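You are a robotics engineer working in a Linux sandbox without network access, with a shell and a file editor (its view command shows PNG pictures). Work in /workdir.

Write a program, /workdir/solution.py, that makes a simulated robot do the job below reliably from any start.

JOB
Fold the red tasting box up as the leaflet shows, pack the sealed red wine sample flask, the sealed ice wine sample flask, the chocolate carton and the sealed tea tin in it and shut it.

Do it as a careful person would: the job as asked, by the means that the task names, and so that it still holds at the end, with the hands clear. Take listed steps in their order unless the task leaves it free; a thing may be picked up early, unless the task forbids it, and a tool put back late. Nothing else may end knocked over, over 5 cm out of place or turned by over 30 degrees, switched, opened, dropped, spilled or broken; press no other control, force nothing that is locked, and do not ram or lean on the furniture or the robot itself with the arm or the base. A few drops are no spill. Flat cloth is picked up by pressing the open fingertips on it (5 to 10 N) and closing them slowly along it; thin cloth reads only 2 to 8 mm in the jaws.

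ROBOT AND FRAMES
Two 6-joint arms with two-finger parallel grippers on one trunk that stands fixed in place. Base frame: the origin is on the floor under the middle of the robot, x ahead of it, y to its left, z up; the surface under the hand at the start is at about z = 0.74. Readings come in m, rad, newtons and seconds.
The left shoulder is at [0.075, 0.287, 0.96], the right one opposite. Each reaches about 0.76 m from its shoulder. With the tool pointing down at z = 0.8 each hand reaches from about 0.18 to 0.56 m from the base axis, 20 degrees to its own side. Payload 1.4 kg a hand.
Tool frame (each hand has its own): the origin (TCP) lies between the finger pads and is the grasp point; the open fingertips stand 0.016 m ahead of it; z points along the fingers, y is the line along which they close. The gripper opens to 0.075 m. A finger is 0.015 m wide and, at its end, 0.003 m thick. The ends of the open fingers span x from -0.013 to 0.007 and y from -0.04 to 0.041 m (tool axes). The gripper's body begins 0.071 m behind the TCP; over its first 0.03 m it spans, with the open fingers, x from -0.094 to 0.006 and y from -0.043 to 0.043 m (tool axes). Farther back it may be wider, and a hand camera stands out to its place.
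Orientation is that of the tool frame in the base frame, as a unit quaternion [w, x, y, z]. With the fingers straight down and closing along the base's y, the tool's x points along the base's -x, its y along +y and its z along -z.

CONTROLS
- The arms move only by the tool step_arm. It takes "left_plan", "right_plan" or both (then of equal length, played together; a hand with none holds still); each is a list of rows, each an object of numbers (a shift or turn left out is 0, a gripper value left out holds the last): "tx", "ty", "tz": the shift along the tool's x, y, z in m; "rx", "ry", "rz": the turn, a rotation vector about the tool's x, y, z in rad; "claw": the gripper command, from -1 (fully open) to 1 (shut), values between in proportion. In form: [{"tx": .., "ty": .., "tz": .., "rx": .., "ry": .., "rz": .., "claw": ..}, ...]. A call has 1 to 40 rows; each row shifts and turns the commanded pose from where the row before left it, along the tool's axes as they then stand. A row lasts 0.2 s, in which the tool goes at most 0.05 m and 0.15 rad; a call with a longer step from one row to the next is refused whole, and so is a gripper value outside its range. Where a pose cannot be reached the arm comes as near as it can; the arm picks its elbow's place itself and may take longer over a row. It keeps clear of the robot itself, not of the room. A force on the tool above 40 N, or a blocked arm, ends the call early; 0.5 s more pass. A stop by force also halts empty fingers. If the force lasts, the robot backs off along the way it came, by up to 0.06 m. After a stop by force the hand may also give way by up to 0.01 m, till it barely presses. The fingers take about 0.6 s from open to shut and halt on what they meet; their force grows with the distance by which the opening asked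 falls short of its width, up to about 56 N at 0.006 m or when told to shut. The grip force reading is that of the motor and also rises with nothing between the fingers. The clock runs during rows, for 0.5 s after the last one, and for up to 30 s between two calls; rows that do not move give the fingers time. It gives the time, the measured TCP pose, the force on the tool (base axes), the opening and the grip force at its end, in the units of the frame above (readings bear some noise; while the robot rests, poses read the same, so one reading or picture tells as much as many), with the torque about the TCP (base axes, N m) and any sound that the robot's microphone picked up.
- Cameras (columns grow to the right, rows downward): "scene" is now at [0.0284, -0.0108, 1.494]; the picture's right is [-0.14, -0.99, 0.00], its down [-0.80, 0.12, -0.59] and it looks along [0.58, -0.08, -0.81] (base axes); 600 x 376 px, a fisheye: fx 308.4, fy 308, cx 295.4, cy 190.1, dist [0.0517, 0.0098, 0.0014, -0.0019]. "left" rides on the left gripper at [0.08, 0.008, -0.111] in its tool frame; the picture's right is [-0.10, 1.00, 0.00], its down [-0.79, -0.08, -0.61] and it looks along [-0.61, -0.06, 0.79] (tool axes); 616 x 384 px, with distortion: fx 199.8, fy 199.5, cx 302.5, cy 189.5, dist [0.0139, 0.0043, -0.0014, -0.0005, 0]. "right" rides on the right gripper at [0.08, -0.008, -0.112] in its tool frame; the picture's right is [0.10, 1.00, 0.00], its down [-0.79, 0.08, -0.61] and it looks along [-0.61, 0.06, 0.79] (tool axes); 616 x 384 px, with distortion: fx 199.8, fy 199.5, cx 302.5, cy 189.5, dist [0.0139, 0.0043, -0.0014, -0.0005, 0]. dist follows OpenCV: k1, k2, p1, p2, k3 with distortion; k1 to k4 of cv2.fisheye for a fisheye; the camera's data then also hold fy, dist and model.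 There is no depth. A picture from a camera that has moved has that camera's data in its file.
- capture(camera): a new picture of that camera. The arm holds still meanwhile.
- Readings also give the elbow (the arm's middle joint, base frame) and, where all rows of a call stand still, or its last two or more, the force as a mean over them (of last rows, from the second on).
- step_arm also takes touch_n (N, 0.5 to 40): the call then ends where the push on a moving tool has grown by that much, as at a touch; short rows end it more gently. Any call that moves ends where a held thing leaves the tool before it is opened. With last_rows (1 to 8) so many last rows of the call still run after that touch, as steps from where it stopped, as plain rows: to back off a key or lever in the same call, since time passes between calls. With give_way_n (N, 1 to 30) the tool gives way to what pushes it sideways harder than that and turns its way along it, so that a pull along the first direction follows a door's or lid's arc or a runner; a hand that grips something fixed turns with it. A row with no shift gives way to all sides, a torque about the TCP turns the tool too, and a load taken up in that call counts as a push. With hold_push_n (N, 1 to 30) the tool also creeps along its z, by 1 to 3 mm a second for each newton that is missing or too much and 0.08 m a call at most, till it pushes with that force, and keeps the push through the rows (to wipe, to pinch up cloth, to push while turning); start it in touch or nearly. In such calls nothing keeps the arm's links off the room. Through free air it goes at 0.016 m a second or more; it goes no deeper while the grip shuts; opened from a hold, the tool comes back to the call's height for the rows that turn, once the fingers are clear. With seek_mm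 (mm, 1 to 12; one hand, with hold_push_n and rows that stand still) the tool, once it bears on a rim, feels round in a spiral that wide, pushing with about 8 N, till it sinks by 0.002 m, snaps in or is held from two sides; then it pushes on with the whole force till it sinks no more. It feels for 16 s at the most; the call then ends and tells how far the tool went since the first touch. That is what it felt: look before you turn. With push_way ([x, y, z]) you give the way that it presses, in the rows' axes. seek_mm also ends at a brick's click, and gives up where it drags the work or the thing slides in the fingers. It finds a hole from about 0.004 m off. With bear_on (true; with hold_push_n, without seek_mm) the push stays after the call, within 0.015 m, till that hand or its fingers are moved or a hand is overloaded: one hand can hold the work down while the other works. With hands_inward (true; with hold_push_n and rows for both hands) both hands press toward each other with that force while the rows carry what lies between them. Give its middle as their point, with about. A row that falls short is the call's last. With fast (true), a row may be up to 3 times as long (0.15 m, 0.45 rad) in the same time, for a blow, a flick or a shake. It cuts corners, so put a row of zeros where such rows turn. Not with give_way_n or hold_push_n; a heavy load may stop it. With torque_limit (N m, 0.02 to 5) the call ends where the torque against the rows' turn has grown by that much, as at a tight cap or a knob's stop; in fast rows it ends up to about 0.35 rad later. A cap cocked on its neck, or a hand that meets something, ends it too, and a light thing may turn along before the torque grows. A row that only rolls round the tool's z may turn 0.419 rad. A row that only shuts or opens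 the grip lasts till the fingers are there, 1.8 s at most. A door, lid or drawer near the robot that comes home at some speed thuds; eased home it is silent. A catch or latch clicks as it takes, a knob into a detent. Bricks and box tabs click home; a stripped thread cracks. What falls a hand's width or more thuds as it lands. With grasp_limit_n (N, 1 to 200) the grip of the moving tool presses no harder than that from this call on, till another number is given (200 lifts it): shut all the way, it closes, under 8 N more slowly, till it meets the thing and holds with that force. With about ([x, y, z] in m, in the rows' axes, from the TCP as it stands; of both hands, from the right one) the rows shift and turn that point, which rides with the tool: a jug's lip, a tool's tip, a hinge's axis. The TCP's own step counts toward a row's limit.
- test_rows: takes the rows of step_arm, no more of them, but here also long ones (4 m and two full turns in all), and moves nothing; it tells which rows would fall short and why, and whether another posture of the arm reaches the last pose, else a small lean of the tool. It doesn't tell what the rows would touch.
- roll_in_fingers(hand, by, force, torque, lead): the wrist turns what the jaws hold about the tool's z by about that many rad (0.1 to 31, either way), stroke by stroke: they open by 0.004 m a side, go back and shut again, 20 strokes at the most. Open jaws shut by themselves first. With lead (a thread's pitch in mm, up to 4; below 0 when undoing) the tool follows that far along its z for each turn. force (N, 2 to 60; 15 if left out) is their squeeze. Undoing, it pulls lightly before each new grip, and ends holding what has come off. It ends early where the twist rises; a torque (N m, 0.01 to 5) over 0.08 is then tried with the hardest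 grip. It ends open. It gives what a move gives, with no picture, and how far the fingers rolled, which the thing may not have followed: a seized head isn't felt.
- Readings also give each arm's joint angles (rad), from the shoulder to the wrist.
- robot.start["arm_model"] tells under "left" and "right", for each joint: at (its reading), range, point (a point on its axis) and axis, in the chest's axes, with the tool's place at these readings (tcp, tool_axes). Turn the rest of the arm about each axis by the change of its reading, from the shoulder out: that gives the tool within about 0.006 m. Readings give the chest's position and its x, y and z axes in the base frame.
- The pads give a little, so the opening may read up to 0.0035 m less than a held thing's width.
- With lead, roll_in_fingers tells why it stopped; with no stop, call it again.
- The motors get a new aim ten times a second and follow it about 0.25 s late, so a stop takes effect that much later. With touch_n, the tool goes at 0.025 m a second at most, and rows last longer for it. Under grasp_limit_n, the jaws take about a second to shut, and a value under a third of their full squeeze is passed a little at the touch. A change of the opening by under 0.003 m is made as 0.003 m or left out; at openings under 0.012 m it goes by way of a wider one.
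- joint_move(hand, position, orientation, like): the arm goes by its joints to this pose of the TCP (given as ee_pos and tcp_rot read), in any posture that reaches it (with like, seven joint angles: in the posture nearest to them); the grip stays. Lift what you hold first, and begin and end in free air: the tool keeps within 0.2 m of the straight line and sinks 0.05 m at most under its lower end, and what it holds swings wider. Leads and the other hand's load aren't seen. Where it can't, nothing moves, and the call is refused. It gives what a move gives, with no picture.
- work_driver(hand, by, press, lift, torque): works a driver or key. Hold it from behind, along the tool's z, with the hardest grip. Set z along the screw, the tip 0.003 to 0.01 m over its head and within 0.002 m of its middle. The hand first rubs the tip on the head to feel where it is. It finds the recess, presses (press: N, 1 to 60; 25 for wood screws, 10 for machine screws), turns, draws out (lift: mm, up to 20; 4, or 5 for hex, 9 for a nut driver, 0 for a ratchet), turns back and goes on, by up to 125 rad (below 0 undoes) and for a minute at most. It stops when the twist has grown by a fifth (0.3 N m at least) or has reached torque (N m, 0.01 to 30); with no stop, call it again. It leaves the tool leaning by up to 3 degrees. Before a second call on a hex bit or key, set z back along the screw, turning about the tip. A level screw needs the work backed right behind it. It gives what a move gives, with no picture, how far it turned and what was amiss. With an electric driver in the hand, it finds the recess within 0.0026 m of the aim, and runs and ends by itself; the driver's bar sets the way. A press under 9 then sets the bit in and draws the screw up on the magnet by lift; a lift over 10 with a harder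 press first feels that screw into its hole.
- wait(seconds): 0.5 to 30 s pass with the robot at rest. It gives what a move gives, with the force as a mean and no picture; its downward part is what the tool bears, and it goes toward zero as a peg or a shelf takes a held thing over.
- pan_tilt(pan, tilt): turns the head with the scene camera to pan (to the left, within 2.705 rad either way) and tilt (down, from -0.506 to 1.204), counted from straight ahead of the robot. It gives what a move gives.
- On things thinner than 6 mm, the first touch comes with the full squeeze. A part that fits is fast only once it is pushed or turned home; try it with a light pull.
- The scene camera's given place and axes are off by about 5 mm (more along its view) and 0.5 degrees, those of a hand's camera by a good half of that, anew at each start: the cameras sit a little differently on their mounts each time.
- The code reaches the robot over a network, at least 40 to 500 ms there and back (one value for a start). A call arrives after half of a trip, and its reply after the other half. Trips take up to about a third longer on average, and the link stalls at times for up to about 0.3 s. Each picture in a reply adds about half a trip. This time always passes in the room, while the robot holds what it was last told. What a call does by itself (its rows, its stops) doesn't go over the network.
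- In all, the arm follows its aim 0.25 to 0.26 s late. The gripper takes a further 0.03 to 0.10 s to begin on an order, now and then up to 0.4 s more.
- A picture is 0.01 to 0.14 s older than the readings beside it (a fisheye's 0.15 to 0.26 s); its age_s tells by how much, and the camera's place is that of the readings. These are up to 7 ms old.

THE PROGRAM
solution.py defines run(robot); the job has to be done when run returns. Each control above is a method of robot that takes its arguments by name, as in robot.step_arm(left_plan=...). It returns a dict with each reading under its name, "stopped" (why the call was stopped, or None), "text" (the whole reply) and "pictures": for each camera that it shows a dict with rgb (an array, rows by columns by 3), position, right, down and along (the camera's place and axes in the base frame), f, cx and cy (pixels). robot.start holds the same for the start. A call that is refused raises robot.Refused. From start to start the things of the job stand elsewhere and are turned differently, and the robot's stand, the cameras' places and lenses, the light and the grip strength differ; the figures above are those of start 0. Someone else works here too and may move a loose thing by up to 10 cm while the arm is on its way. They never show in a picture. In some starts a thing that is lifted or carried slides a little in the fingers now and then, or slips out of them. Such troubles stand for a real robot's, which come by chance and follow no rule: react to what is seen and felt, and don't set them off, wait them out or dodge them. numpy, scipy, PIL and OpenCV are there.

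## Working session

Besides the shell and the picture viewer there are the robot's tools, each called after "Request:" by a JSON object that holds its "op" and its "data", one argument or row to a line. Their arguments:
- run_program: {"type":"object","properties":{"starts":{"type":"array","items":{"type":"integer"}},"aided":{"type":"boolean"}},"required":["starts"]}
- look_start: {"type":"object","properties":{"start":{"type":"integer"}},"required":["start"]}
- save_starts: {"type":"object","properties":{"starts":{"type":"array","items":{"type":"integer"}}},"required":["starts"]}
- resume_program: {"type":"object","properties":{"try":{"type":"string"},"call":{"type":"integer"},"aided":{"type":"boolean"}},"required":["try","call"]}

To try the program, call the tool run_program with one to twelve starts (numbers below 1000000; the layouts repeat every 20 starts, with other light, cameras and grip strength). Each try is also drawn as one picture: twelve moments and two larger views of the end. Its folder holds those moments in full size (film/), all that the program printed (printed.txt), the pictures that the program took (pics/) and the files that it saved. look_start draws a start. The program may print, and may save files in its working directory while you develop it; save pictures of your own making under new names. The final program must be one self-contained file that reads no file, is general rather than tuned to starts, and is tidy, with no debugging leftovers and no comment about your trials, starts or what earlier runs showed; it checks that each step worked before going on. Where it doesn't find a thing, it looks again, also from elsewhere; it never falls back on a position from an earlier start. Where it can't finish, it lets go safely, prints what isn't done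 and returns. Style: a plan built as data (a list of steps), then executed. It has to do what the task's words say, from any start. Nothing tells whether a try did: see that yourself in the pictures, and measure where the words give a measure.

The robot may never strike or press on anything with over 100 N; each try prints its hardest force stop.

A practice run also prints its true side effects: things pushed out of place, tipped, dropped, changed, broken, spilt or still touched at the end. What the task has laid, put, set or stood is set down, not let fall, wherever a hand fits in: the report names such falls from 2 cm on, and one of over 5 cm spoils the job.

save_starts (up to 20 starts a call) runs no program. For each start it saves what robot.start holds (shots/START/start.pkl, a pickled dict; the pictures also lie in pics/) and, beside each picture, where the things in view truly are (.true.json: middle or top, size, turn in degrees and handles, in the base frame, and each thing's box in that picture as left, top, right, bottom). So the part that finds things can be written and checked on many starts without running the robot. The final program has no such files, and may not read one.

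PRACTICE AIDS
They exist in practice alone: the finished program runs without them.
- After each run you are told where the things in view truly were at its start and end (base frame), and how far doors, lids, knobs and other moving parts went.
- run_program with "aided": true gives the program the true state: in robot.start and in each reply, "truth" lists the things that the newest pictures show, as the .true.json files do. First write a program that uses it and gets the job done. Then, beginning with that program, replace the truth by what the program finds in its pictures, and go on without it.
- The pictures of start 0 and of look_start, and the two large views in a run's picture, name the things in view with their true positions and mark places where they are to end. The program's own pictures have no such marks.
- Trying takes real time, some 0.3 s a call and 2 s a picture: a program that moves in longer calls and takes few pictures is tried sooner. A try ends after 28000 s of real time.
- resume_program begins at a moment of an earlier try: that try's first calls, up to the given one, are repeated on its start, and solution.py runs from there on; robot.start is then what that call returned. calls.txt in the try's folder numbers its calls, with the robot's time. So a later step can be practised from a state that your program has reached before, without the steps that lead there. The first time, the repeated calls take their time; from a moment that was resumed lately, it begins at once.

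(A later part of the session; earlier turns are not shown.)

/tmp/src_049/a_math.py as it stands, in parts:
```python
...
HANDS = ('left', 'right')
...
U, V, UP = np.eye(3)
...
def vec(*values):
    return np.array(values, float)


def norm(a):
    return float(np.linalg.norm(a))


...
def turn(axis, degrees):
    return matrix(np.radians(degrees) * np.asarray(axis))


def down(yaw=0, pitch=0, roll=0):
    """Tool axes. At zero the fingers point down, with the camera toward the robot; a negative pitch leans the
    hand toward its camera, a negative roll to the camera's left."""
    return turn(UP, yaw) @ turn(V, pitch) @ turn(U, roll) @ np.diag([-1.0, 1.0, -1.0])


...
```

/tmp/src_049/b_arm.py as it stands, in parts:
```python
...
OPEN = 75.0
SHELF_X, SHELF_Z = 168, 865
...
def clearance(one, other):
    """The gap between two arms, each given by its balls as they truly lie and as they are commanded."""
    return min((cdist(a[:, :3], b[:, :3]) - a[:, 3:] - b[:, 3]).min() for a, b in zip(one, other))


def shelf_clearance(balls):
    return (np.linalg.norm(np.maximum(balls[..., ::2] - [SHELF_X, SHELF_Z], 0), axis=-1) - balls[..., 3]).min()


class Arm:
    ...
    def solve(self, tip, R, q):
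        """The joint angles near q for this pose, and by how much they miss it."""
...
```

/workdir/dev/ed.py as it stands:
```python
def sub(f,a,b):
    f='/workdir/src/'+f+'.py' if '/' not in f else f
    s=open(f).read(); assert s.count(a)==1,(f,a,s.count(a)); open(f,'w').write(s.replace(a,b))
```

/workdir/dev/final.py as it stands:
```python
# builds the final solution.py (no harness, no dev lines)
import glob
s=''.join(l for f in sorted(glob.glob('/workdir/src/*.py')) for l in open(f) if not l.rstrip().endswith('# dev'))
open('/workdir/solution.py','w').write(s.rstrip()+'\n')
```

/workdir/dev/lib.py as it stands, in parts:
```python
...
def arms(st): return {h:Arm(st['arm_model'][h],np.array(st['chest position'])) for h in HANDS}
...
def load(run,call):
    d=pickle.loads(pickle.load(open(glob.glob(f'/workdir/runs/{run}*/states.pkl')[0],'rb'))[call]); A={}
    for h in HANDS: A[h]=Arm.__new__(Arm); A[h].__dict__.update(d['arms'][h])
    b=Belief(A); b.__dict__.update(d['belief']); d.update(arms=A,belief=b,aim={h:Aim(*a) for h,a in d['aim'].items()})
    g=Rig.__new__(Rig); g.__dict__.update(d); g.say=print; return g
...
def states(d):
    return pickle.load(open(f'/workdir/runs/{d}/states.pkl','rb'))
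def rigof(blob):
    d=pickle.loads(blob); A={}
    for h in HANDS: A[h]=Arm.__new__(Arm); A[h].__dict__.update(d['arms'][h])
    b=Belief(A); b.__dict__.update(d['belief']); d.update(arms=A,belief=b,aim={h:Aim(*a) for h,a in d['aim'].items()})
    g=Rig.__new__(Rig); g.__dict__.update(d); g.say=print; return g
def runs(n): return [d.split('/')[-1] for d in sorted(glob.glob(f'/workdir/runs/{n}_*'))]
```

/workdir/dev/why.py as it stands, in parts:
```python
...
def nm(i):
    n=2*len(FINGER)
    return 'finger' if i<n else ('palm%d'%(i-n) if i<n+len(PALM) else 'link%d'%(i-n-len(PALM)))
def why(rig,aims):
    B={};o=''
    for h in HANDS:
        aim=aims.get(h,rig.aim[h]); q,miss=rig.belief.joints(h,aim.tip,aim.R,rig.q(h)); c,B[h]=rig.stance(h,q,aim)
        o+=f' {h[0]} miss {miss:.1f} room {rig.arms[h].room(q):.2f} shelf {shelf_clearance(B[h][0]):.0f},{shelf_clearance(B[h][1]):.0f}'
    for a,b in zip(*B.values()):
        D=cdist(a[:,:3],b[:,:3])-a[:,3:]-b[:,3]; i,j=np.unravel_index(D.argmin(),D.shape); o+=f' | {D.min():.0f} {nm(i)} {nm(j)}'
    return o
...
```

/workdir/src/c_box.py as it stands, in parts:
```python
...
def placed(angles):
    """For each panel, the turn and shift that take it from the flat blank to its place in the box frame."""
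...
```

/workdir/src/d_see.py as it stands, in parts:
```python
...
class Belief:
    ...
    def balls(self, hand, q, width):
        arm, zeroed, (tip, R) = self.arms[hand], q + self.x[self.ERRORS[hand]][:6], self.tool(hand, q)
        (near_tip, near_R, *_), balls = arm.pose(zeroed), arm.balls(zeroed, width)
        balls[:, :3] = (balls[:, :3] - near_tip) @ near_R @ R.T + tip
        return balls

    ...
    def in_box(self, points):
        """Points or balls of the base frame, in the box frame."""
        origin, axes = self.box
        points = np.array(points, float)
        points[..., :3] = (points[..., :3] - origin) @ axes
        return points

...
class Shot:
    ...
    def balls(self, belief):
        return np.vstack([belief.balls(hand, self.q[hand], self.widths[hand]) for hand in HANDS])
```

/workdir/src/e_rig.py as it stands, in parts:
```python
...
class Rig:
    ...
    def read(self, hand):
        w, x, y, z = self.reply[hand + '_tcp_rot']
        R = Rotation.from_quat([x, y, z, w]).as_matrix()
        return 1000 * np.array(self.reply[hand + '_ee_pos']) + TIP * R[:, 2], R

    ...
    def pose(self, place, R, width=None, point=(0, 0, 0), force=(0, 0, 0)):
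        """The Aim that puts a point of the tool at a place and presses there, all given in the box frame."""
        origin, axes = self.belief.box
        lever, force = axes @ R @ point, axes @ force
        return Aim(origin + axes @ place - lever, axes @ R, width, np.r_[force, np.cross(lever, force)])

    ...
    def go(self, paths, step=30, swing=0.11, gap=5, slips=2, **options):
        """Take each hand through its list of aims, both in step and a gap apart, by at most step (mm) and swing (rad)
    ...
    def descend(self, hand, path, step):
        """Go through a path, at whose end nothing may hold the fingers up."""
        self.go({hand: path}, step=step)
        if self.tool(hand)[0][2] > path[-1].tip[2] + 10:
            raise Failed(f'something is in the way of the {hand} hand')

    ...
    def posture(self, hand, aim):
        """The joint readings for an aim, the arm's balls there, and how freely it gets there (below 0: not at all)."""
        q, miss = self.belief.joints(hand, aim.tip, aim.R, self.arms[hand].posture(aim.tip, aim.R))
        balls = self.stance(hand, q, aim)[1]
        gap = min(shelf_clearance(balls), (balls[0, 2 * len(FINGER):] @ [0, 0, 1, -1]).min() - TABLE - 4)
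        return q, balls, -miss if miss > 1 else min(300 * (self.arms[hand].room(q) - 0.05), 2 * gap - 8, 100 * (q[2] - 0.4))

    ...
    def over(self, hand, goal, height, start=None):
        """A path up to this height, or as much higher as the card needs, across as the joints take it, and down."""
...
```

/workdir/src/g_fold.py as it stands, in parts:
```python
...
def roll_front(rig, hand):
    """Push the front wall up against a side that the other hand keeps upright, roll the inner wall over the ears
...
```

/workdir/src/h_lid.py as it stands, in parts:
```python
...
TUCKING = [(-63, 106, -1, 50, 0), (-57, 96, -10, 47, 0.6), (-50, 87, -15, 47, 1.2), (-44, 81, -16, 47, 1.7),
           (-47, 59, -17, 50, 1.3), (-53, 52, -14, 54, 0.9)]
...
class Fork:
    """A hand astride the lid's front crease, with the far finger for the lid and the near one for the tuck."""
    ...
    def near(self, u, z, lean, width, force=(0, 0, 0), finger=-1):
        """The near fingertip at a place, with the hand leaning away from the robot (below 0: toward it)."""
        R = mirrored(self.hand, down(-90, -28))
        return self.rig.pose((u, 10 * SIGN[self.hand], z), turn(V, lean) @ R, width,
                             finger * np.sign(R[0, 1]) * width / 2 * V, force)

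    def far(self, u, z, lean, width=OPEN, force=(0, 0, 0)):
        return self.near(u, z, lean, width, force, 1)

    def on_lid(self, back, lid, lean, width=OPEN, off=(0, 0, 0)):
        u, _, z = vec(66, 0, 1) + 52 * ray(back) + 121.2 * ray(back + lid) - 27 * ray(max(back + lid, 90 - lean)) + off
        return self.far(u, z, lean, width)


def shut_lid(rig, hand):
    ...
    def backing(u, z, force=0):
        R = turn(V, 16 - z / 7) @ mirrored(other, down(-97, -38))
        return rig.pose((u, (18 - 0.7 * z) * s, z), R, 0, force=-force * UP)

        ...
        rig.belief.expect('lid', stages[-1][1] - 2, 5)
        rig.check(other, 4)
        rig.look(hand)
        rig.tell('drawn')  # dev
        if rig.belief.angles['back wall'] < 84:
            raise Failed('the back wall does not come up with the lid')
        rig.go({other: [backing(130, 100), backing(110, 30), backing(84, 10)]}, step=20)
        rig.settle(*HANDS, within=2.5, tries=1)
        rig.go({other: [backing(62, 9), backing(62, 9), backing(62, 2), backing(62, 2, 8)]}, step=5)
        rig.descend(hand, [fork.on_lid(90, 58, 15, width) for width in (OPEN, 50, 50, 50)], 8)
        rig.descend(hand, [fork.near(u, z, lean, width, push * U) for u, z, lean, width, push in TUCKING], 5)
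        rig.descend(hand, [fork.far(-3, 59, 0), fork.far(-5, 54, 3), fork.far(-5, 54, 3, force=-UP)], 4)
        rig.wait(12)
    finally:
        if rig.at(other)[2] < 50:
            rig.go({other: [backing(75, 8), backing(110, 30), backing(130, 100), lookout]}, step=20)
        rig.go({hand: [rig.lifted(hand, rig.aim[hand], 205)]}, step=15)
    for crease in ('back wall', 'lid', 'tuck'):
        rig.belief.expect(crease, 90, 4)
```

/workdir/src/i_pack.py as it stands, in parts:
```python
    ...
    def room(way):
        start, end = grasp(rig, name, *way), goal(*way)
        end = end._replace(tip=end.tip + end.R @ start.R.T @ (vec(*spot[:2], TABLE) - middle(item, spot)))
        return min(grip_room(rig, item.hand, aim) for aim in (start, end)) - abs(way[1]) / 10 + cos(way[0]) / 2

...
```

```bash
cd /workdir; ls /tmp/dry | sort -n | tail -5; cat dev/mk.py; ls dev
```

```text
21
22
23
24
25
# mk.py exp1,exp2 [RUN CALL]
import sys,pickle,glob
st=None
if len(sys.argv)>2: st=pickle.load(open(glob.glob(f'/workdir/runs/{sys.argv[2]}*/states.pkl')[0],'rb'))[int(sys.argv[3])]
rd=lambda n:open(f'/workdir/dev/{n}.py').read()
open('/workdir/solution.py','w').write(''.join(open(f).read() for f in sorted(glob.glob('/workdir/src/*.py')))+f'\nSTATE={st!r}\n'+rd('harness')+''.join(rd(n) for n in sys.argv[1].split(',')))
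dry.py
dryall.sh
dryres.py
e10.py
e11.py
e12.py
e5.py
e6.py
e7.py
e8.py
e9.py
ed.py
errors.pkl
final.py
harness.py
last.sh
lay.py
lib.py
lid.sh
mk.py
mont.py
moves.py
opt2d.py
pics.py
prim.py
seg.sh
sim2d.py
sum.sh
t.py
t10.py
t11.py
t2.py
t3.py
t4.py
t5.py
t6.py
t7.py
t8.py
t9.py
tables.pkl
why.py
```

```bash
cd /workdir && cat dev/dry.py; cat dev/harness.py; cat dev/e9.py
```

```text
# kinematic dry run of solution.py: dry.py [start]
import os,sys; D='/tmp/dry/'+(sys.argv+['x'])[1]; os.makedirs(D,exist_ok=True); os.chdir(D)
_n,__name__=__name__,'<run_path>'; exec(compile(open('/workdir/solution.py').read(),'solution.py','exec')); __name__=_n
DRY=True
class Fake:
    class Refused(Exception): pass
    def __init__(s,n):
        s.lim=dict(left=200,right=200)
        s.start=pickle.load(open(f'/workdir/shots/{n}/start.pkl','rb')); s.r={k:v for k,v in s.start.items() if k not in('arm_model',)}
        g=Dev(s); s.a=g.arms; s.c=dict(g.command); s.r.update(g.reply); s.r.update(stopped=None,text='')
    def step_arm(s,**k):
        for h in HANDS:
            if h+'_plan' not in k: continue
            p,R=s.c[h]; p=p-TIP*R[:,2]; q=np.array(s.r[h+'_joint angles'])[JOINTS]; n=len(k[h+'_plan'])
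            for w in k[h+'_plan']:
                t=np.array([w['tx'],w['ty'],w['tz']]); r=[w['rx'],w['ry'],w['rz']]; assert norm(t)<=0.05 and norm(r)<=0.15,(t,r)
                p=p+R@t*1000; R=R@matrix(r); q=s.a[h].solve(p+TIP*R[:,2],R,q)[0]
            s.c[h]=(p+TIP*R[:,2],R); s.r.update({h+'_ee_pos':p/1000,h+'_tcp_rot':np.roll(Rotation.from_matrix(R).as_quat(),1),h+'_joint angles':np.insert(q,2,0),h+'_gripper_width':max(0.001,(1-w['claw'])*0.0375)})
            s.lim[h]=k.get('grasp_limit_n',s.lim[h])
            if s.lim[h]==10: s.r[h+'_gripper_width']=max(0.045,s.r[h+'_gripper_width'])
        s.r['time']+=0.2*n+0.7; return dict(s.r)
    def wait(s,seconds): s.r['time']+=seconds; return dict(s.r)
    def pan_tilt(s,**k): return dict(s.r)
    joint_move=pan_tilt
    def capture(s,camera): return dict(pictures=s.start['pictures'])
_go=Dev.go
def go(s,paths,*a,**k):
    _go(s,paths,*a,**k)
    for h in paths:
        q=s.belief.joints(h,*s.aim[h][:2],s.q(h))[0]; p,R=s.arms[h].pose(q)[:2]
        s.robot.r.update({h+'_ee_pos':(p-TIP*R[:,2])/1000,h+'_tcp_rot':np.roll(Rotation.from_matrix(R).as_quat(),1),h+'_joint angles':np.insert(q,2,0)})
    s.reply=dict(s.robot.r)
Dev.go=go
import json,glob
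NM={'red wine flask':'sealed red wine sample flask','ice wine flask':'sealed ice wine sample flask','chocolate carton':'chocolate carton','tea tin':'sealed tea tin'}
WORLD={}
def fake_cal(g):
    T={}
    for f in glob.glob(f'/workdir/shots/{n}/pics/*.true.json'): T.update({t['name']:t for t in json.load(open(f))['things']})
    b=g.belief; t=T['red tasting box']; b.x[60:63]=1000*t['centre'][0],1000*t['centre'][1],(t['yaw']+270)%360-180
    try: b.table,b.leaflet=pickle.load(open('/workdir/dev/tables.pkl','rb'))[int(n)%20]
    except Exception: b.table,b.leaflet=bounds(vec(700,-300,0)+square(600,600).reshape(-1,3)),bounds(vec(1000,0,0)+square(250,250).reshape(-1,3))
    for k,v in NM.items():
        y=T[v]['yaw']+90; WORLD[k]=vec(*(1000*np.array(T[v]['centre'])-11.5*ITEMS[k].flask*turn(UP,y)@U)[:2],y)
    if SEED:
        rg=np.random.default_rng(SEED*100+int(n)); E=pickle.load(open('/workdir/dev/errors.pkl','rb')); e,off=E[rg.integers(len(E))]
        b.x[:54]=1.15*e; b.x[60:62]+=off; g.bias={h:rg.normal(0,0.008,6) for h in HANDS}; g.aim={h:Aim(*g.tool(h),75,NO_PUSH) for h in HANDS}
        for k in WORLD: WORLD[k][:2]+=off
    park(g)
PLAN[0]=PLAN[0]._replace(act=fake_cal)
def sight(g,name,shot,near,span,yaws=0):
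    if span==24: WORLD[name]=vec(*near[:2],yaws[0])
    g.spots[name]=WORLD.setdefault(name,g.spots.get(name)); return True
def find_item(*a): return None
Dev.learn=lambda s,*a,**k:True
_pt=close_front
def close_front(g,h): _pt(g,h); g.clicks=2
PLAN[:]=[p._replace(act=close_front) if p.act is _pt else p for p in PLAN]
if __name__=='__main__':
  for n in sys.argv[1:] or [11]:
    SEED,n=divmod(int(n),20); f=Fake(n); t0=f.r['time']; run(f)
    print(n+20*SEED,' ; '.join(l.strip() for l in open('out.txt') if any(k in l for k in ('MISHAP','File')))[:130],'sim s',round(f.r['time']-t0))
import pickle, traceback
DRY=False; DIG=0; CHEAT=False
def I(v): return ','.join(str(int(round(x))) for x in v)
def AB(n): return ''.join(w[0] for w in n.replace('red tasting box ','').replace('lid wing','wing').replace('lid flap','tuck').split()).upper()
def tang(T): return ' '.join(sorted(f"{AB(t['name'])}={t['now']:.{DIG}f}" for t in T or [] if 'now' in t and abs(t['now'])>2))+''.join(f" B{I(np.array(t['centre'])*1000)},{t['yaw']+90:.0f},{t.get('tilt',0):.0f}" for t in T or [] if t['name']=='red tasting box')
class Dev(Rig):
    def __init__(s,robot):
        s.io=dict(out=open('out.txt','w'),log=[],states={},T=None,A={})
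        if STATE:
            d=pickle.loads(STATE); A={}
            for h in HANDS: A[h]=Arm.__new__(Arm); A[h].__dict__.update(d['arms'][h])
            b=Belief(A); b.__dict__.update(d['belief']); d.update(arms=A,belief=b,aim={h:Aim(*a) for h,a in d['aim'].items()},load={h:Aim(*a) for h,a in (d['load'] or {}).items()},robot=robot); s.__dict__.update(d)
        else: s.calls=0; Rig.__init__(s,robot)
    def mark(s):
        d={k:v for k,v in s.__dict__.items() if k not in('io','robot')}
        d.update(arms={h:a.__dict__ for h,a in s.arms.items()},belief={k:v for k,v in s.belief.__dict__.items() if k!='arms'},aim={h:tuple(a) for h,a in s.aim.items()},load={h:tuple(a) for h,a in s.load.items()},reply={k:v for k,v in s.reply.items() if k not in('pictures','truth')})
        s.io['states'][s.calls]=pickle.dumps(d)
    def say(s,*a): print(*a,file=s.io['out'],flush=True)
    def call(s,control,**k):
        s.mark(); r=Rig.call(s,control,**k); s.calls+=1
        if r.get('truth'): s.io['T']=r['truth']
        for t in r.get('truth') or []:
            n=t['name'].replace('red tasting box ','').replace('lid wing','wing').replace('lid flap','tuck')
            if 'now' in t and n in CREASES: s.io['A'][n]=(t['now'],s.calls)
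        extra=[(k,r[k]) for k in r if not any(x in k for x in ('allow','arm_model','_ee_pos','_tcp_rot','contact_force','wrist_torque','gripper_width','finger_force','joint angles','_elbow','chest','head pan','mean force','stops so far')) and k not in ('stopped','text','time','truth','pictures','taken')]
        if extra: s.say(f'#{s.calls} !!',str(extra)[:200])
        return r
    def show(s,*hs,tag=''):
        o=f'#{s.calls} {tag}'
        for h in hs:
            t=s.at(h); o+=f" {h[0]} {I(t)} e {I(t-s.belief.in_box(s.aim[h].tip))} F {I(s.reply[h+'_contact_force'])} w{s.width(h):.0f}"
        s.say(o,'|',tang(s.io['T']))
    def go(s,paths,*a,**k):
        import sys
        try: Rig.go(s,paths,*a,**k)
        finally:
            f=sys._getframe(1)
            if f.f_code.co_name not in ('settle','calibrate','go_any','take'): s.show(*(HANDS if f.f_code.co_name=='descend' else paths),tag=f.f_code.co_name)
    def shoot(s,camera):
        sh=Rig.shoot(s,camera); s.io['log'].append(dict(call=s.calls,shot=(camera,sh.picture,sh.q,sh.widths),x=s.belief.x.copy(),P=s.belief.P.copy(),truth=s.io['T'])); return sh
    def look(s,camera,*a,**k):
        if DRY: s.calls+=1; return {n:(50,50) for n in PANELS}
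        r=Rig.look(s,camera,*a,**k); s.io['log'][-1].update(x1=s.belief.x.copy(),counts=r)
        if not r: s.say(f'#{s.calls} look {camera} FAILED')
        return r
    def tell(s,tag=''):
        s.say(f"#{s.calls} [{tag}] t={s.reply['time']:.0f} est",' '.join(sorted(f'{AB(n)}={a:.0f}' for n,a in s.belief.angles.items() if abs(a)>2)),'B'+I(s.belief.x[Belief.PLACE]),'| true',tang(s.io['T']))
    def titems(s):
        T={t['name']:t for t in s.io['T'] or []}; b=T.get('red tasting box')
        if b: s.say('items',' '.join(f"{n.replace('sealed ','')[:3]} {I((np.array(t['centre'])-b['centre'])*1000@turn(UP,b['yaw']+90))},{t['yaw']-b['yaw']:.0f}" for n,t in T.items() if 'sealed' in n or 'choc' in n))
    def measured(s,creases):
        if not DRY: s.io['log'][-1].update(measure=creases,xm=s.belief.x.copy(),Pm=s.belief.P.copy(),A=dict(s.io['A']))
    def cheat(s):
        for n,(a,c) in s.io['A'].items():
            if abs(a-s.belief.angles[n])>6 and c>s.calls-4:
                s.say('CHEAT' if CHEAT else 'OFF',n,round(s.belief.angles[n]),round(a))
                if CHEAT: s.belief.expect(n,a,2)
def run(robot):
    np.set_printoptions(suppress=True,linewidth=200,precision=2)
    g=Dev(robot); _rv=Belief.revise
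    def rv(b,*a):
        A=b.angles; r=not DRY and _rv(b,*a)
        if r: g.say(f'#{g.calls} REVISED',*(f'{AB(n)} {A[n]:.0f}->{x:.0f}' for n,x in b.angles.items() if x!=A[n]))
        return r
    Belief.revise=rv
    try: main(g)
    except Exception: g.say(f'#{g.calls}',' / '.join(l.strip() for l in traceback.format_exc().splitlines() if 'File' in l and 'line' in l)[-300:],traceback.format_exc().splitlines()[-1])
    g.mark(); pickle.dump(g.io['log'],open('log.pkl','wb')); pickle.dump(g.io['states'],open('states.pkl','wb'))
def main(g):
    for i in range(getattr(g,'step',0),len(PLAN)):
        g.step=i
        if PLAN[i].purpose.startswith(STOP): break
        carry_out(g,PLAN[i],TRIES)
        if PLAN[i].act in (pack,shut_lid): g.titems()
    g.tell('END')
STOP='xx'; TRIES=4
```

```bash
cd /workdir && cp solution.py /tmp/sol_dev.py && sed -i "s#open('/workdir/solution.py').read()#open('/tmp/sol_dev.py').read()#" dev/dry.py && echo "import shutil; shutil.copy('/workdir/solution.py','/tmp/sol_dev.py')" >> dev/mk.py
python3 - <<'EOF'
import ast,re,glob
s=''.join(l for f in sorted(glob.glob('/workdir/src/*.py')) for l in open(f) if not l.rstrip().endswith('# dev'))
t=ast.parse(s)
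names=set()
for n in ast.walk(t):
    if isinstance(n,(ast.FunctionDef,ast.ClassDef)): names.add(n.name)
    if isinstance(n,ast.Name) and isinstance(n.ctx,ast.Store): names.add(n.id)
    if isinstance(n,ast.Attribute) and isinstance(n.ctx,ast.Store): names.add(n.attr)
    if isinstance(n,ast.arg): names.add(n.arg)
print([n for n in names if len(re.findall(r'\b'+n+r'\b',s))<2])
# unused locals/args per function
for f in ast.walk(t):
    if isinstance(f,ast.FunctionDef):
        st={n.id for n in ast.walk(f) if isinstance(n,ast.Name) and isinstance(n.ctx,ast.Store)}|{a.arg for a in f.args.args}
        ld={n.id for n in ast.walk(f) if isinstance(n,ast.Name) and isinstance(n.ctx,ast.Load)}
        u=st-ld-{'_','self'}
        if u: print(f.name,u)
print(len(s.splitlines()), max(map(len,s.splitlines())), sum(len(l)>120 for l in s.splitlines()))
EOF
sleep 560; ls /tmp/dry | sort -n | tail -2
```

```text
[]
1881 138 23
51
52
```

```bash
sleep 570; ls /tmp/dry | sort -n | tail -2; cat /tmp/mc1.txt | grep -E 'MISHAP|File'; wc -l /tmp/mc1.txt
```

```text
73
74
0 /tmp/mc1.txt
```

```bash
cd /workdir; pgrep -fc dry.py; wc -l /tmp/mc1.txt; grep -E 'MISHAP|File' /tmp/mc1.txt
```

```text
0
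60 /tmp/mc1.txt
20 #161 MISHAP the left hand cannot reach [-162.   26.   86.] ; #171 MISHAP the left hand cannot reach [-162.   26.   86.] ; #181 MIS sim s 312
22 #306 MISHAP the hands would meet ; #328 MISHAP the hands would meet ; #350 MISHAP the hands would meet ; #372 MISHAP the hands wou sim s 704
27 #332 MISHAP the hands would meet ; #354 MISHAP the hands would meet ; #376 MISHAP the hands would meet ; #398 MISHAP the hands wou sim s 766
32 #315 MISHAP the hands would meet ; #337 MISHAP the hands would meet ; #359 MISHAP the hands would meet ; #381 MISHAP the hands wou sim s 753
47 #330 MISHAP the hands would meet ; #350 MISHAP the hands would meet ; #370 MISHAP the hands would meet ; #390 MISHAP the hands wou sim s 738
```

```bash
cd /workdir; for n in 20 22 27 32 47; do echo "--- $n"; grep -n -m1 -B7 MISHAP /tmp/dry/$n/out.txt | cut -c1-170; done; cat dev/why.py
```

```text
--- 20
151-#161 [front wall] t=280 est FW=36 LBE=85 LFE=86 LS=86 RBE=84 RFE=87 RS=86 B352,-60,0 | true 
152-== #161 roll the inner wall in and press its tabs home 
153-#161 go l -30,185,100 e 0,0,0 F 0,1,0 w1 r -30,-185,100 e 0,0,0 F 0,-1,0 w1 | 
154-#161 go l -30,185,100 e 0,0,0 F 0,1,0 w1 r -30,-185,100 e 0,0,0 F 0,-1,0 w1 | 
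155-#161 go l -30,185,100 e 0,0,0 F 0,1,0 w1 r -30,-185,100 e 0,0,0 F 0,-1,0 w1 | 
156-#161 go l -30,185,100 e 0,0,0 F 0,1,0 w1 r -30,-185,100 e 0,0,0 F 0,-1,0 w1 | 
157-#161 go l -30,185,100 e 0,0,0 F 0,1,0 w1 r -30,-185,100 e 0,0,0 F 0,-1,0 w1 | 
158:#161 MISHAP the left hand cannot reach [-162.   26.   86.]
--- 22
275-#301 go r 75,13,14 e -9,2,4 F -1,0,-1 w1 | 
276-#302 go r 41,-3,-26 e -21,-20,-28 F -1,0,-1 w1 | 
277-#303 go l -40,5,108 e -2,-5,-1 F 0,-1,0 w50 | 
278-#304 go l -23,3,62 e 4,-7,3 F 0,-1,0 w54 | 
279-#304 go l -27,10,59 e 0,0,0 F 0,-1,0 w54 | 
280-#305 go r -19,-197,129 e -9,3,-1 F -1,0,-1 w75 | 
281-#306 go l -29,4,206 e -2,-6,1 F 0,-1,0 w54 | 
282:#306 MISHAP the hands would meet
--- 27
297-#327 go r 80,14,12 e -4,3,2 F 0,0,0 w1 | 
298-#328 go r 44,-3,-29 e -18,-20,-31 F 0,0,0 w1 | 
299-#329 go l -34,15,106 e 4,5,-3 F 0,0,0 w50 | 
300-#330 go l -18,16,59 e 9,6,0 F 0,0,0 w54 | 
301-#330 go l -27,10,59 e 0,0,0 F 0,0,0 w54 | 
302-#331 go r -12,-199,131 e -2,1,1 F 0,0,0 w75 | 
303-#332 go l -22,15,202 e 4,5,-3 F 0,0,0 w54 | 
304:#332 MISHAP the hands would meet
--- 32
281-#310 go r 78,10,8 e -6,-1,-2 F 1,0,0 w1 | 
282-#311 go r 44,-6,-31 e -18,-22,-33 F 1,0,0 w1 | 
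283-#312 go l -36,9,109 e 2,-1,0 F 0,1,-1 w50 | 
284-#313 go l -19,8,64 e 8,-2,5 F 0,1,-1 w54 | 
285-#313 go l -27,10,59 e 0,0,0 F 0,1,-1 w54 | 
286-#314 go r -17,-199,126 e -7,1,-4 F 1,0,0 w75 | 
287-#315 go l -25,9,207 e 2,-1,2 F 0,1,-1 w54 | 
288:#315 MISHAP the hands would meet
--- 47
295-#324 go l -36,11,117 e 8,1,2 F 0,0,0 w75 | 
296-#326 [drawn] t=623 est BW=89 FW=90 IW=90 L=48 LBE=85 LFE=90 LS=90 LW=91 RBE=85 RFE=90 RS=90 RW=91 T=66 WT=90 B345,0,0 | true 
297-#327 go r 75,7,7 e -9,-4,-3 F 0,0,0 w1 | 
298-#328 go r 38,-10,-33 e -24,-27,-35 F 0,0,0 w1 | 
299-#328 go l -44,10,116 e 0,0,0 F 0,0,0 w75 | 
300-#329 go r -20,-201,125 e -10,-1,-5 F 0,0,0 w75 | 
301-#330 go l -36,11,207 e 7,1,2 F 0,0,0 w75 | 
302:#330 MISHAP the hands would meet
exec(open('/workdir/dev/lib.py').read())
def nm(i):
    n=2*len(FINGER)
    return 'finger' if i<n else ('palm%d'%(i-n) if i<n+len(PALM) else 'link%d'%(i-n-len(PALM)))
def why(rig,aims):
    B={};o=''
    for h in HANDS:
        aim=aims.get(h,rig.aim[h]); q,miss=rig.belief.joints(h,aim.tip,aim.R,rig.q(h)); c,B[h]=rig.stance(h,q,aim)
        o+=f' {h[0]} miss {miss:.1f} room {rig.arms[h].room(q):.2f} shelf {shelf_clearance(B[h][0]):.0f},{shelf_clearance(B[h][1]):.0f}'
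    for a,b in zip(*B.values()):
        D=cdist(a[:,:3],b[:,:3])-a[:,3:]-b[:,3]; i,j=np.unravel_index(D.argmin(),D.shape); o+=f' | {D.min():.0f} {nm(i)} {nm(j)}'
    return o
if __name__=='__main__':
  rig=load('050_start40',198); wall='front wall'; hinge,out,x=PANELS[wall].hinge,PANELS[wall].out,rig.belief.box[0][0]
  def grip(hand,way,tilt):
    most,pitch,lean,crease_x=way
    place,R=on_side(hand,lean,25*out[0],31,pitch); t=turn(np.cross(UP,out),tilt); place=hinge+t@(place-hinge)
    place[0]+=(crease_x-x-hinge[0])*(1-cos(tilt))/(1-cos(most)); return rig.pose(place,t@R,0)
  for t in range(0,73,8): print(t,why(rig,{h:grip(h,(72,15,86,400),t) for h in HANDS}))
  print()
  for r,c in (('050_start49',195),):
    rig=load(r,c); print(rig.bias)
    for f in (0,20,28): print(f,why(rig,{'right':rig.pose(mirrored('right',(-62,62,53)),turn(V,8)@mirrored('right',down(-10,0,-8)),0,force=-f*UP)}))
  rig=load('050_start54',221); print(why(rig,{})); print(why(rig,{'left':astride_front(rig,'left',26,10,14)}))
```

```bash
cd /workdir; cat dev/lib.py | head -40; cat > dev/t.py <<'EOF'
__name__='x'
exec(open('/workdir/dev/why.py').read())
import pickle
for n,c in ((22,304),(27,330),(32,313),(47,328)):
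    S=pickle.load(open(f'/tmp/dry/{n}/states.pkl','rb')); rig=rigof(S[c]); fork=Fork(rig,'left')
    print(n,{h:rig.bias[h].round(3) for h in HANDS})
    for nme,a in (('on58',fork.on_lid(90,58,15)),('tuck3',fork.near(-44,81,-16,47,1.7*U)),('tuck5',fork.near(-53,52,-14,54,.9*U)),('far',fork.far(-3,59,0)),('far2',fork.far(-5,54,3,force=-UP))):
        print('  ',nme,why(rig,{'left':a})[-50:])
EOF
python3 dev/t.py
```

```text
import glob,pickle,sys,json,time,copy
for _f in sorted(glob.glob('/workdir/src/*.py')): exec(compile(open(_f).read(),_f,'exec'))
np.set_printoptions(suppress=True,linewidth=200,precision=2)
def start(n): return pickle.load(open(f'/workdir/shots/{n}/start.pkl','rb'))
def truth(n):
    T={}
    for f in glob.glob(f'/workdir/shots/{n}/pics/*.true.json'):
        j=json.load(open(f))
        for t in (j if isinstance(j,list) else j.get('things',j)): T[t['name']]=t
    return T
def arms(st): return {h:Arm(st['arm_model'][h],np.array(st['chest position'])) for h in HANDS}
def mkshot(cam,pic,read): return Shot(cam,pic,{h:np.array(read[h+'_joint angles'])[JOINTS] for h in HANDS},{h:1000*read[h+'_gripper_width'] for h in HANDS})
def total(r): return tuple(np.sum(list(r.values()),0).tolist())
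def draw(b,shot,z=2,text=''):
    im=cv2.resize(np.ascontiguousarray(shot.picture['rgb'][...,::-1]),None,fx=z,fy=z,interpolation=cv2.INTER_CUBIC); v=b.view(shot)[0]; pl=placed(b.angles)
    T,S=(np.array(c)[RIM_PANEL] for c in zip(*pl.values())); P=np.einsum('nij,nj->ni',T,RIM)+S
    ok=(first_hit(pl,v.eye,P)>1-2/np.linalg.norm(P-v.eye,axis=1))&v.shows(P,b.in_box(shot.balls(b)))
    for p in v.project(P[ok]): cv2.circle(im,tuple(int(round(a*16)) for a in (p+.5)*z-.5),10,(0,255,0),-1,cv2.LINE_AA,4)
    if shot.camera!='scene': im=np.ascontiguousarray(im[::-1,::-1])
    cv2.putText(im,text,(4,16),0,0.5,(255,255,0),1); return im
def sheet(ims,cols,scale=1,name='/workdir/view/a.jpg'):
    H=max(i.shape[0] for i in ims); W=max(i.shape[1] for i in ims); ims=[np.pad(i,((0,H-i.shape[0]),(0,W-i.shape[1]),(0,0))) for i in ims]
    ims+=[ims[0]*0]*(-len(ims)%cols); S=np.vstack([np.hstack(ims[i:i+cols]) for i in range(0,len(ims),cols)])
    cv2.imwrite(name,cv2.resize(S,None,fx=scale,fy=scale,interpolation=cv2.INTER_AREA),[1,90])
NAMES={'red wine flask':'sealed red wine sample flask','ice wine flask':'sealed ice wine sample flask','chocolate carton':'chocolate carton','tea tin':'sealed tea tin'}
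def ortho(b,sh,c,yaw,z,half=(70,45),res=0.5):
    v=b.view(sh)[0]; g=np.mgrid[half[0]:-half[0]:-res,half[1]:-half[1]:-res,0:1].transpose(1,2,3,0)[:,:,0]
    P=g@turn(UP,yaw).T+vec(c[0],c[1],TABLE+z); return np.ascontiguousarray(sample(sh.rgb,v.project(b.in_box(P)))[...,::-1].astype(np.uint8))
def itemdata():
    for d in sorted(glob.glob('/workdir/runs/023_*')):
        n=int(d[-3:]); L=pickle.load(open(d+'/log.pkl','rb')); k=max(i for i,l in enumerate(L) if 'x1' in l)
        b=Belief(arms(start(n%20))); b.x=L[k]['x1'].copy(); b.x[54:60]=0; b.P=L[k+1]['P']
        hov={nm:Shot(*L[k+1+i]['shot']) for nm,i in zip(NAMES,(0,6,1,7)) if k+1+i<len(L)}
        b.table,b.leaflet=survey_table(b,Shot(*L[0]['shot']))
        yield n,b,Shot(*L[0]['shot']),hov,truth(n%20),L[k+1:]
def load(run,call):
    d=pickle.loads(pickle.load(open(glob.glob(f'/workdir/runs/{run}*/states.pkl')[0],'rb'))[call]); A={}
    for h in HANDS: A[h]=Arm.__new__(Arm); A[h].__dict__.update(d['arms'][h])
    b=Belief(A); b.__dict__.update(d['belief']); d.update(arms=A,belief=b,aim={h:Aim(*a) for h,a in d['aim'].items()})
    g=Rig.__new__(Rig); g.__dict__.update(d); g.say=print; return g
22 {'left': array([ 0.02,  0.01, -0.01, -0.01,  0.01, -0.  ]), 'right': array([ 0.01, -0.02,  0.02,  0.01, -0.01, -0.  ])}
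   on58 8 shelf 56,55 | 28 finger palm15 | 22 finger link4
   tuck3  shelf 56,55 | 40 finger palm15 | 13 finger palm15
   tuck5  shelf 56,55 | 38 finger palm15 | 15 finger palm15
   far 8 shelf 56,55 | 23 finger palm15 | 6 finger palm15
   far2 8 shelf 56,55 | 21 finger palm15 | 4 finger palm15
27 {'left': array([-0.01, -0.  ,  0.01, -0.01,  0.01, -0.01]), 'right': array([ 0.01, -0.  , -0.01,  0.01,  0.01, -0.  ])}
   on58 80 shelf 59,55 | 29 finger palm15 | 9 finger link4
   tuck3  shelf 59,55 | 40 finger palm15 | 18 finger palm15
   tuck5  shelf 59,55 | 38 finger palm15 | 16 finger palm11
   far 0 shelf 59,55 | 23 finger palm15 | 9 finger palm15
   far2 0 shelf 59,55 | 21 finger palm15 | 6 finger palm15
32 {'left': array([ 0.01, -0.01,  0.  , -0.01,  0.02, -0.01]), 'right': array([ 0.  , -0.  ,  0.02,  0.  , -0.01, -0.  ])}
   on58 1 shelf 60,55 | 29 finger palm15 | 21 finger link4
   tuck3 1 shelf 60,55 | 40 finger palm15 | 9 finger palm15
   tuck5  shelf 60,55 | 38 finger palm15 | 14 finger palm15
   far 1 shelf 60,55 | 23 finger palm15 | 8 finger palm15
   far2 1 shelf 60,55 | 21 finger palm15 | 5 finger palm15
47 {'left': array([-0.01,  0.  , -0.01, -0.01,  0.01, -0.01]), 'right': array([ 0.01, -0.  ,  0.02,  0.01,  0.01,  0.01])}
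   on58 80 shelf 59,55 | 29 finger palm15 | 5 finger link4
   tuck3  shelf 59,55 | 40 finger palm15 | 20 finger palm15
   tuck5 0 shelf 59,55 | 37 finger palm15 | 9 finger palm11
   far 0 shelf 59,55 | 23 finger palm15 | 8 finger palm15
   far2 0 shelf 59,55 | 21 finger palm15 | 5 finger palm15
```

```bash
cd /workdir; grep -h -o -E "out of reach[^|]{0,120}" runs/0[34]*/calls.txt runs/050*/calls.txt 2>/dev/null | sed -E 's/[0-9]+/N/g' | sort | uniq -c | sort -rn | head -8 | cut -c1-220
```

```text
(no output)
```

```bash
cd /workdir; sed -n 40,70p dev/lib.py | cut -c1-220; cat > dev/t.py <<'EOF'
__name__='x'
exec(open('/workdir/dev/why.py').read())
# smallest commanded gap that the sim has accepted, in real runs
out=[]
for d in runs('050')+runs('049'):
    S=states(d); best=(99,)
    for c in sorted(S)[-45:]:
        g=rigof(S[c]); B=[]
        for h in HANDS:
            q=g.arms[h].solve(*g.command[h],g.q(h))[0]; B.append(g.arms[h].balls(q,g.aim[h].width))
        a,b=B; D=cdist(a[:,:3],b[:,:3])-a[:,3:]-b[:,3]; i,j=np.unravel_index(D.argmin(),D.shape)
        best=min(best,(round(D.min()),c,nm(i),nm(j)))
    out.append((d[-11:],best))
print(*out,sep='\n')
EOF
python3 dev/t.py
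```

```text
    g=Rig.__new__(Rig); g.__dict__.update(d); g.say=print; return g
def logs(run): return pickle.load(open(glob.glob(f'/workdir/runs/{run}*/log.pkl')[0],'rb'))
def states(d):
    return pickle.load(open(f'/workdir/runs/{d}/states.pkl','rb'))
def rigof(blob):
    d=pickle.loads(blob); A={}
    for h in HANDS: A[h]=Arm.__new__(Arm); A[h].__dict__.update(d['arms'][h])
    b=Belief(A); b.__dict__.update(d['belief']); d.update(arms=A,belief=b,aim={h:Aim(*a) for h,a in d['aim'].items()})
    g=Rig.__new__(Rig); g.__dict__.update(d); g.say=print; return g
def runs(n): return [d.split('/')[-1] for d in sorted(glob.glob(f'/workdir/runs/{n}_*'))]
('050_start40', (99,))
('050_start41', (33, 391, 'link1', 'link10'))
('050_start42', (26, 425, 'finger', 'palm15'))
('050_start43', (25, 398, 'finger', 'palm15'))
('050_start44', (15, 376, 'finger', 'palm15'))
('050_start49', (7, 193, 'palm15', 'palm7'))
('050_start50', (14, 413, 'finger', 'palm15'))
('050_start51', (99,))
('050_start52', (22, 377, 'finger', 'palm15'))
('050_start53', (43, 390, 'link1', 'link10'))
('050_start54', (10, 271, 'palm13', 'palm29'))
('050_start57', (99,))
('049_start25', (29, 371, 'link1', 'link1'))
('049_start28', (16, 385, 'finger', 'palm15'))
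('049_start29', (14, 382, 'finger', 'palm15'))
('049_start30', (17, 368, 'finger', 'palm15'))
('049_start31', (14, 387, 'finger', 'palm15'))
('049_start32', (29, 171, 'palm20', 'palm29'))
('049_start33', (99,))
('049_start35', (22, 392, 'finger', 'palm15'))
('049_start36', (31, 369, 'finger', 'palm15'))
('049_start37', (99,))
('049_start38', (30, 355, 'link1', 'link11'))
('049_start39', (19, 365, 'finger', 'palm15'))
```

```bash
cd /workdir; cat > dev/t.py <<'EOF'
exec(open('/workdir/dev/ed.py').read())
sub('h_lid','''        rig.go({other: [backing(62, 9), backing(62, 9), backing(62, 2), backing(62, 2, 8)]}, step=5)
        rig.descend(hand, [fork.on_lid(90, 58, 15, width) for width in (OPEN, 50, 50, 50)], 8)
        rig.descend(hand, [fork.near(u, z, lean, width, push * U) for u, z, lean, width, push in TUCKING], 5)
        rig.descend(hand, [fork.far(-3, 59, 0), fork.far(-5, 54, 3), fork.far(-5, 54, 3, force=-UP)], 4)
''','''        strokes = [([fork.on_lid(90, 58, 15, width) for width in (OPEN, 50, 50, 50)], 8),
                   ([fork.near(u, z, lean, width, push * U) for u, z, lean, width, push in TUCKING], 5),
                   ([fork.far(-3, 59, 0), fork.far(-5, 54, 3), fork.far(-5, 54, 3, force=-UP)], 4)]
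        busy = np.hstack([rig.posture(hand, aim)[1] for path, _ in strokes for aim in path])
        force = next((f for f in (8, 7, 6) if clearance(rig.posture(other, backing(62, 2, f))[1], busy) > 8), 5)
        rig.go({other: [backing(62, 9), backing(62, 9), backing(62, 2), backing(62, 2, force)]}, step=5)
        for path, step in strokes:
            rig.descend(hand, path, step)
''')
EOF
python3 dev/t.py; cat > dev/t.py <<'EOF'
__name__='x'
exec(open('/workdir/dev/why.py').read())
S=pickle.load(open(f'/tmp/dry/20/states.pkl','rb')); rig=rigof(S[161]); rig.load={}
print(rig.belief.place,{h:rig.bias[h].round(3) for h in HANDS})
class Stop(Exception): pass
def travel(goals,height=85):
    for h,g in goals.items():
        for a in rig.over(h,g,height):
            q,b,f=rig.posture(h,a); print(h[0],rig.belief.in_box(a.tip).round(),a.R[:,2],'free',round(f,1),'room',round(rig.arms[h].room(q),2),'shelf',round(shelf_clearance(b[0])),round(shelf_clearance(b[1])),q)
    raise Stop
rig.travel=travel
try: roll_front(rig,'left')
except Stop: pass
EOF
python3 dev/t.py; grep -h -E '^tip|^course' /tmp/dry/{20,40,60}/out.txt | cut -c1-150
```

```text
[352. -60.   0.] {'left': array([ 0.  ,  0.01,  0.  , -0.01,  0.01,  0.01]), 'right': array([ 0.01,  0.01,  0.01,  0.02, -0.01,  0.  ])}
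l [-30. 185. 110.] [ 0.  0. -1.] free 102.0 room 0.6 shelf 59 55 [0.55 0.4  1.79 0.94 1.59 0.42]
l [-62. 127. 107.] [ 0.08 -0.1  -0.99] free 102.0 room 0.76 shelf 59 55 [0.78 0.34 1.89 0.78 1.58 0.18]
l [-105.   74.  106.] [ 0.11 -0.23 -0.97] free 102.0 room 0.92 shelf 59 55 [ 1.    0.27  1.98  0.62  1.56 -0.06]
l [-162.   26.  110.] [ 0.08 -0.37 -0.92] free 15.0 room 0.99 shelf 13 12 [ 1.23  0.2   2.07  0.46  1.54 -0.3 ]
l [-162.   26.   37.] [ 0.08 -0.37 -0.92] free -37.9 room 0.86 shelf -14 -15 [ 1.23  0.37  2.19  0.17  1.54 -0.3 ]
r [ -30. -185.  110.] [ 0.  0. -1.] free 102.0 room 0.65 shelf 56 55 [0.2  0.24 2.02 0.88 1.6  0.01]
r [ -11. -161.  112.] [-0.03  0.03 -1.  ] free 102.0 room 0.6 shelf 56 55 [0.24 0.34 1.88 0.94 1.56 0.1 ]
r [   7. -136.  112.] [-0.06  0.05 -1.  ] free 102.0 room 0.54 shelf 56 55 [0.27 0.44 1.74 1.   1.53 0.19]
r [  22. -111.  110.] [-0.09  0.07 -0.99] free 102.0 room 0.48 shelf 57 55 [0.3  0.54 1.61 1.05 1.5  0.28]
r [  22. -111.   65.] [-0.09  0.07 -0.99] free 102.0 room 0.64 shelf 57 55 [0.3  0.61 1.69 0.9  1.5  0.28]
course [297. -28.  14.] [321. -44.   7.] [345. -60.   0.] cost 2.2 gaps [15. 33. 59. 67. 84.] 12
tip (72, 15, 86, 400, 56) 6 7
course [296. -34.  14.] [320. -47.   7.] [345. -60.   0.] cost 2.2 gaps [15. 32. 57. 64. 78.] 12
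tip (72, 15, 86, 400, 56) 6 7
tip (85, -52, 96, 240, 85) 6 -7
course [296. -34.  14.] [320. -47.   7.] [345. -60.   0.] cost 2.2 gaps [15. 32. 57. 64. 78.] 12
tip (72, 15, 86, 400, 56) 6 7
tip (85, -52, 96, 240, 85) 6 -7
```

```bash
cd /workdir; grep -c 'strokes = ' src/h_lid.py; cat > dev/t.py <<'EOF'
__name__='x'
exec(open('/workdir/dev/why.py').read())
for n in (20,40):
  S=pickle.load(open(f'/tmp/dry/{n}/states.pkl','rb')); c=int([l for l in open(f'/tmp/dry/{n}/out.txt') if 'roll the inner' in l][0].split()[1][1:]); rig=rigof(S[c]); rig.load={}
  hand='left'; v=26; R0=down(-90,-22); ahead=np.sign(R0[0,1])*V
  for wall,roll,width,off in ((36,0,0,14),(36,0,0,2),(30,0,0,14),(60,8,0,2)):
    R,shift=placed({'front wall':wall,'wall top':roll/2,'inner wall':roll/2})['inner wall']; edge=R@vec(-171.5,v,-off)+shift; o=[]
    for angle in range(-5,41,9):
        aim=rig.pose(edge+15*turn(V,max(wall+roll,104+angle))@U,turn(V,angle)@R0,width,ahead*width/2)
        q,b,f=rig.posture(hand,aim); d=np.linalg.norm(np.maximum(b[1][:,::2]-[SHELF_X,SHELF_Z],0),axis=-1)-b[1][:,3]
        o.append(f'{angle}: f{f:.0f} s{d.min():.0f} {nm(d.argmin())}')
    print(n,wall,off,*o,sep=' | ')
EOF
python3 dev/t.py; grep -h '\[front wall\]' runs/049*/out.txt runs/050*/out.txt | grep -o -E 'FW=[0-9]+ .*\|' | awk '{print $1,$(NF-1)}' | tr '\n' ';'
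```

```text
1
20 | 36 | 14 | -5: f-38 s-15 palm29 | 4: f-33 s-13 palm0 | 13: f-26 s-9 palm0 | 22: f-8 s-0 palm0 | 31: f6 s7 finger | 40: f2 s5 finger
20 | 36 | 2 | -5: f-25 s-8 palm0 | 4: f-13 s-3 palm0 | 13: f-3 s2 palm0 | 22: f15 s11 palm0 | 31: f21 s14 finger | 40: f16 s12 finger
20 | 30 | 14 | -5: f-48 s-20 palm29 | 4: f-36 s-14 palm0 | 13: f-36 s-14 palm0 | 22: f-22 s-7 palm0 | 31: f-4 s2 finger | 40: f-8 s0 finger
20 | 60 | 2 | -5: f55 s32 palm0 | 4: f77 s43 palm0 | 13: f91 s49 finger | 22: f102 s55 link13 | 31: f99 s53 finger | 40: f94 s51 finger
40 | 36 | 14 | -5: f-36 s-14 palm0 | 4: f-33 s-11 palm0 | 13: f-22 s-1 palm0 | 22: f1 s11 palm0 | 31: f14 s17 finger | 40: f12 s15 finger
40 | 36 | 2 | -5: f-25 s-7 palm0 | 4: f-13 s1 palm0 | 13: f2 s11 palm0 | 22: f23 s22 palm0 | 31: f28 s24 finger | 40: f26 s22 finger
40 | 30 | 14 | -5: f-36 s-14 finger | 4: f-36 s-14 palm0 | 13: f-36 s-8 palm0 | 22: f-12 s4 palm0 | 31: f4 s12 finger | 40: f2 s10 finger
40 | 60 | 2 | -5: f59 s40 palm0 | 4: f82 s52 palm0 | 13: f97 s55 link13 | 22: f102 s55 link13 | 31: f102 s55 link13 | 40: f102 s55 link13
FW=38 B378,-2,0;FW=39 B380,-4,0;FW=38 B378,-51,0;FW=39 B381,-104,0;FW=39 B377,0,-1;FW=38 B379,-1,0;FW=38 B377,-52,1;FW=38 B377,-6,0;FW=39 B379,-7,0;FW=38 B369,-4,2;FW=38 B379,-45,0;FW=39 B378,-49,0;FW=3 B336,-69,0;FW=38 B379,-91,-1;FW=39 B381,-33,-1;FW=39 B378,-90,0;FW=39 B381,-3,0;FW=39 B379,-53,0;FW=39 B380,-97,0;FW=39 B379,-1,0;FW=38 B378,-3,0;FW=39 B378,-51,-1;FW=38 B378,-8,1;FW=39 B363,-13,3;
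```

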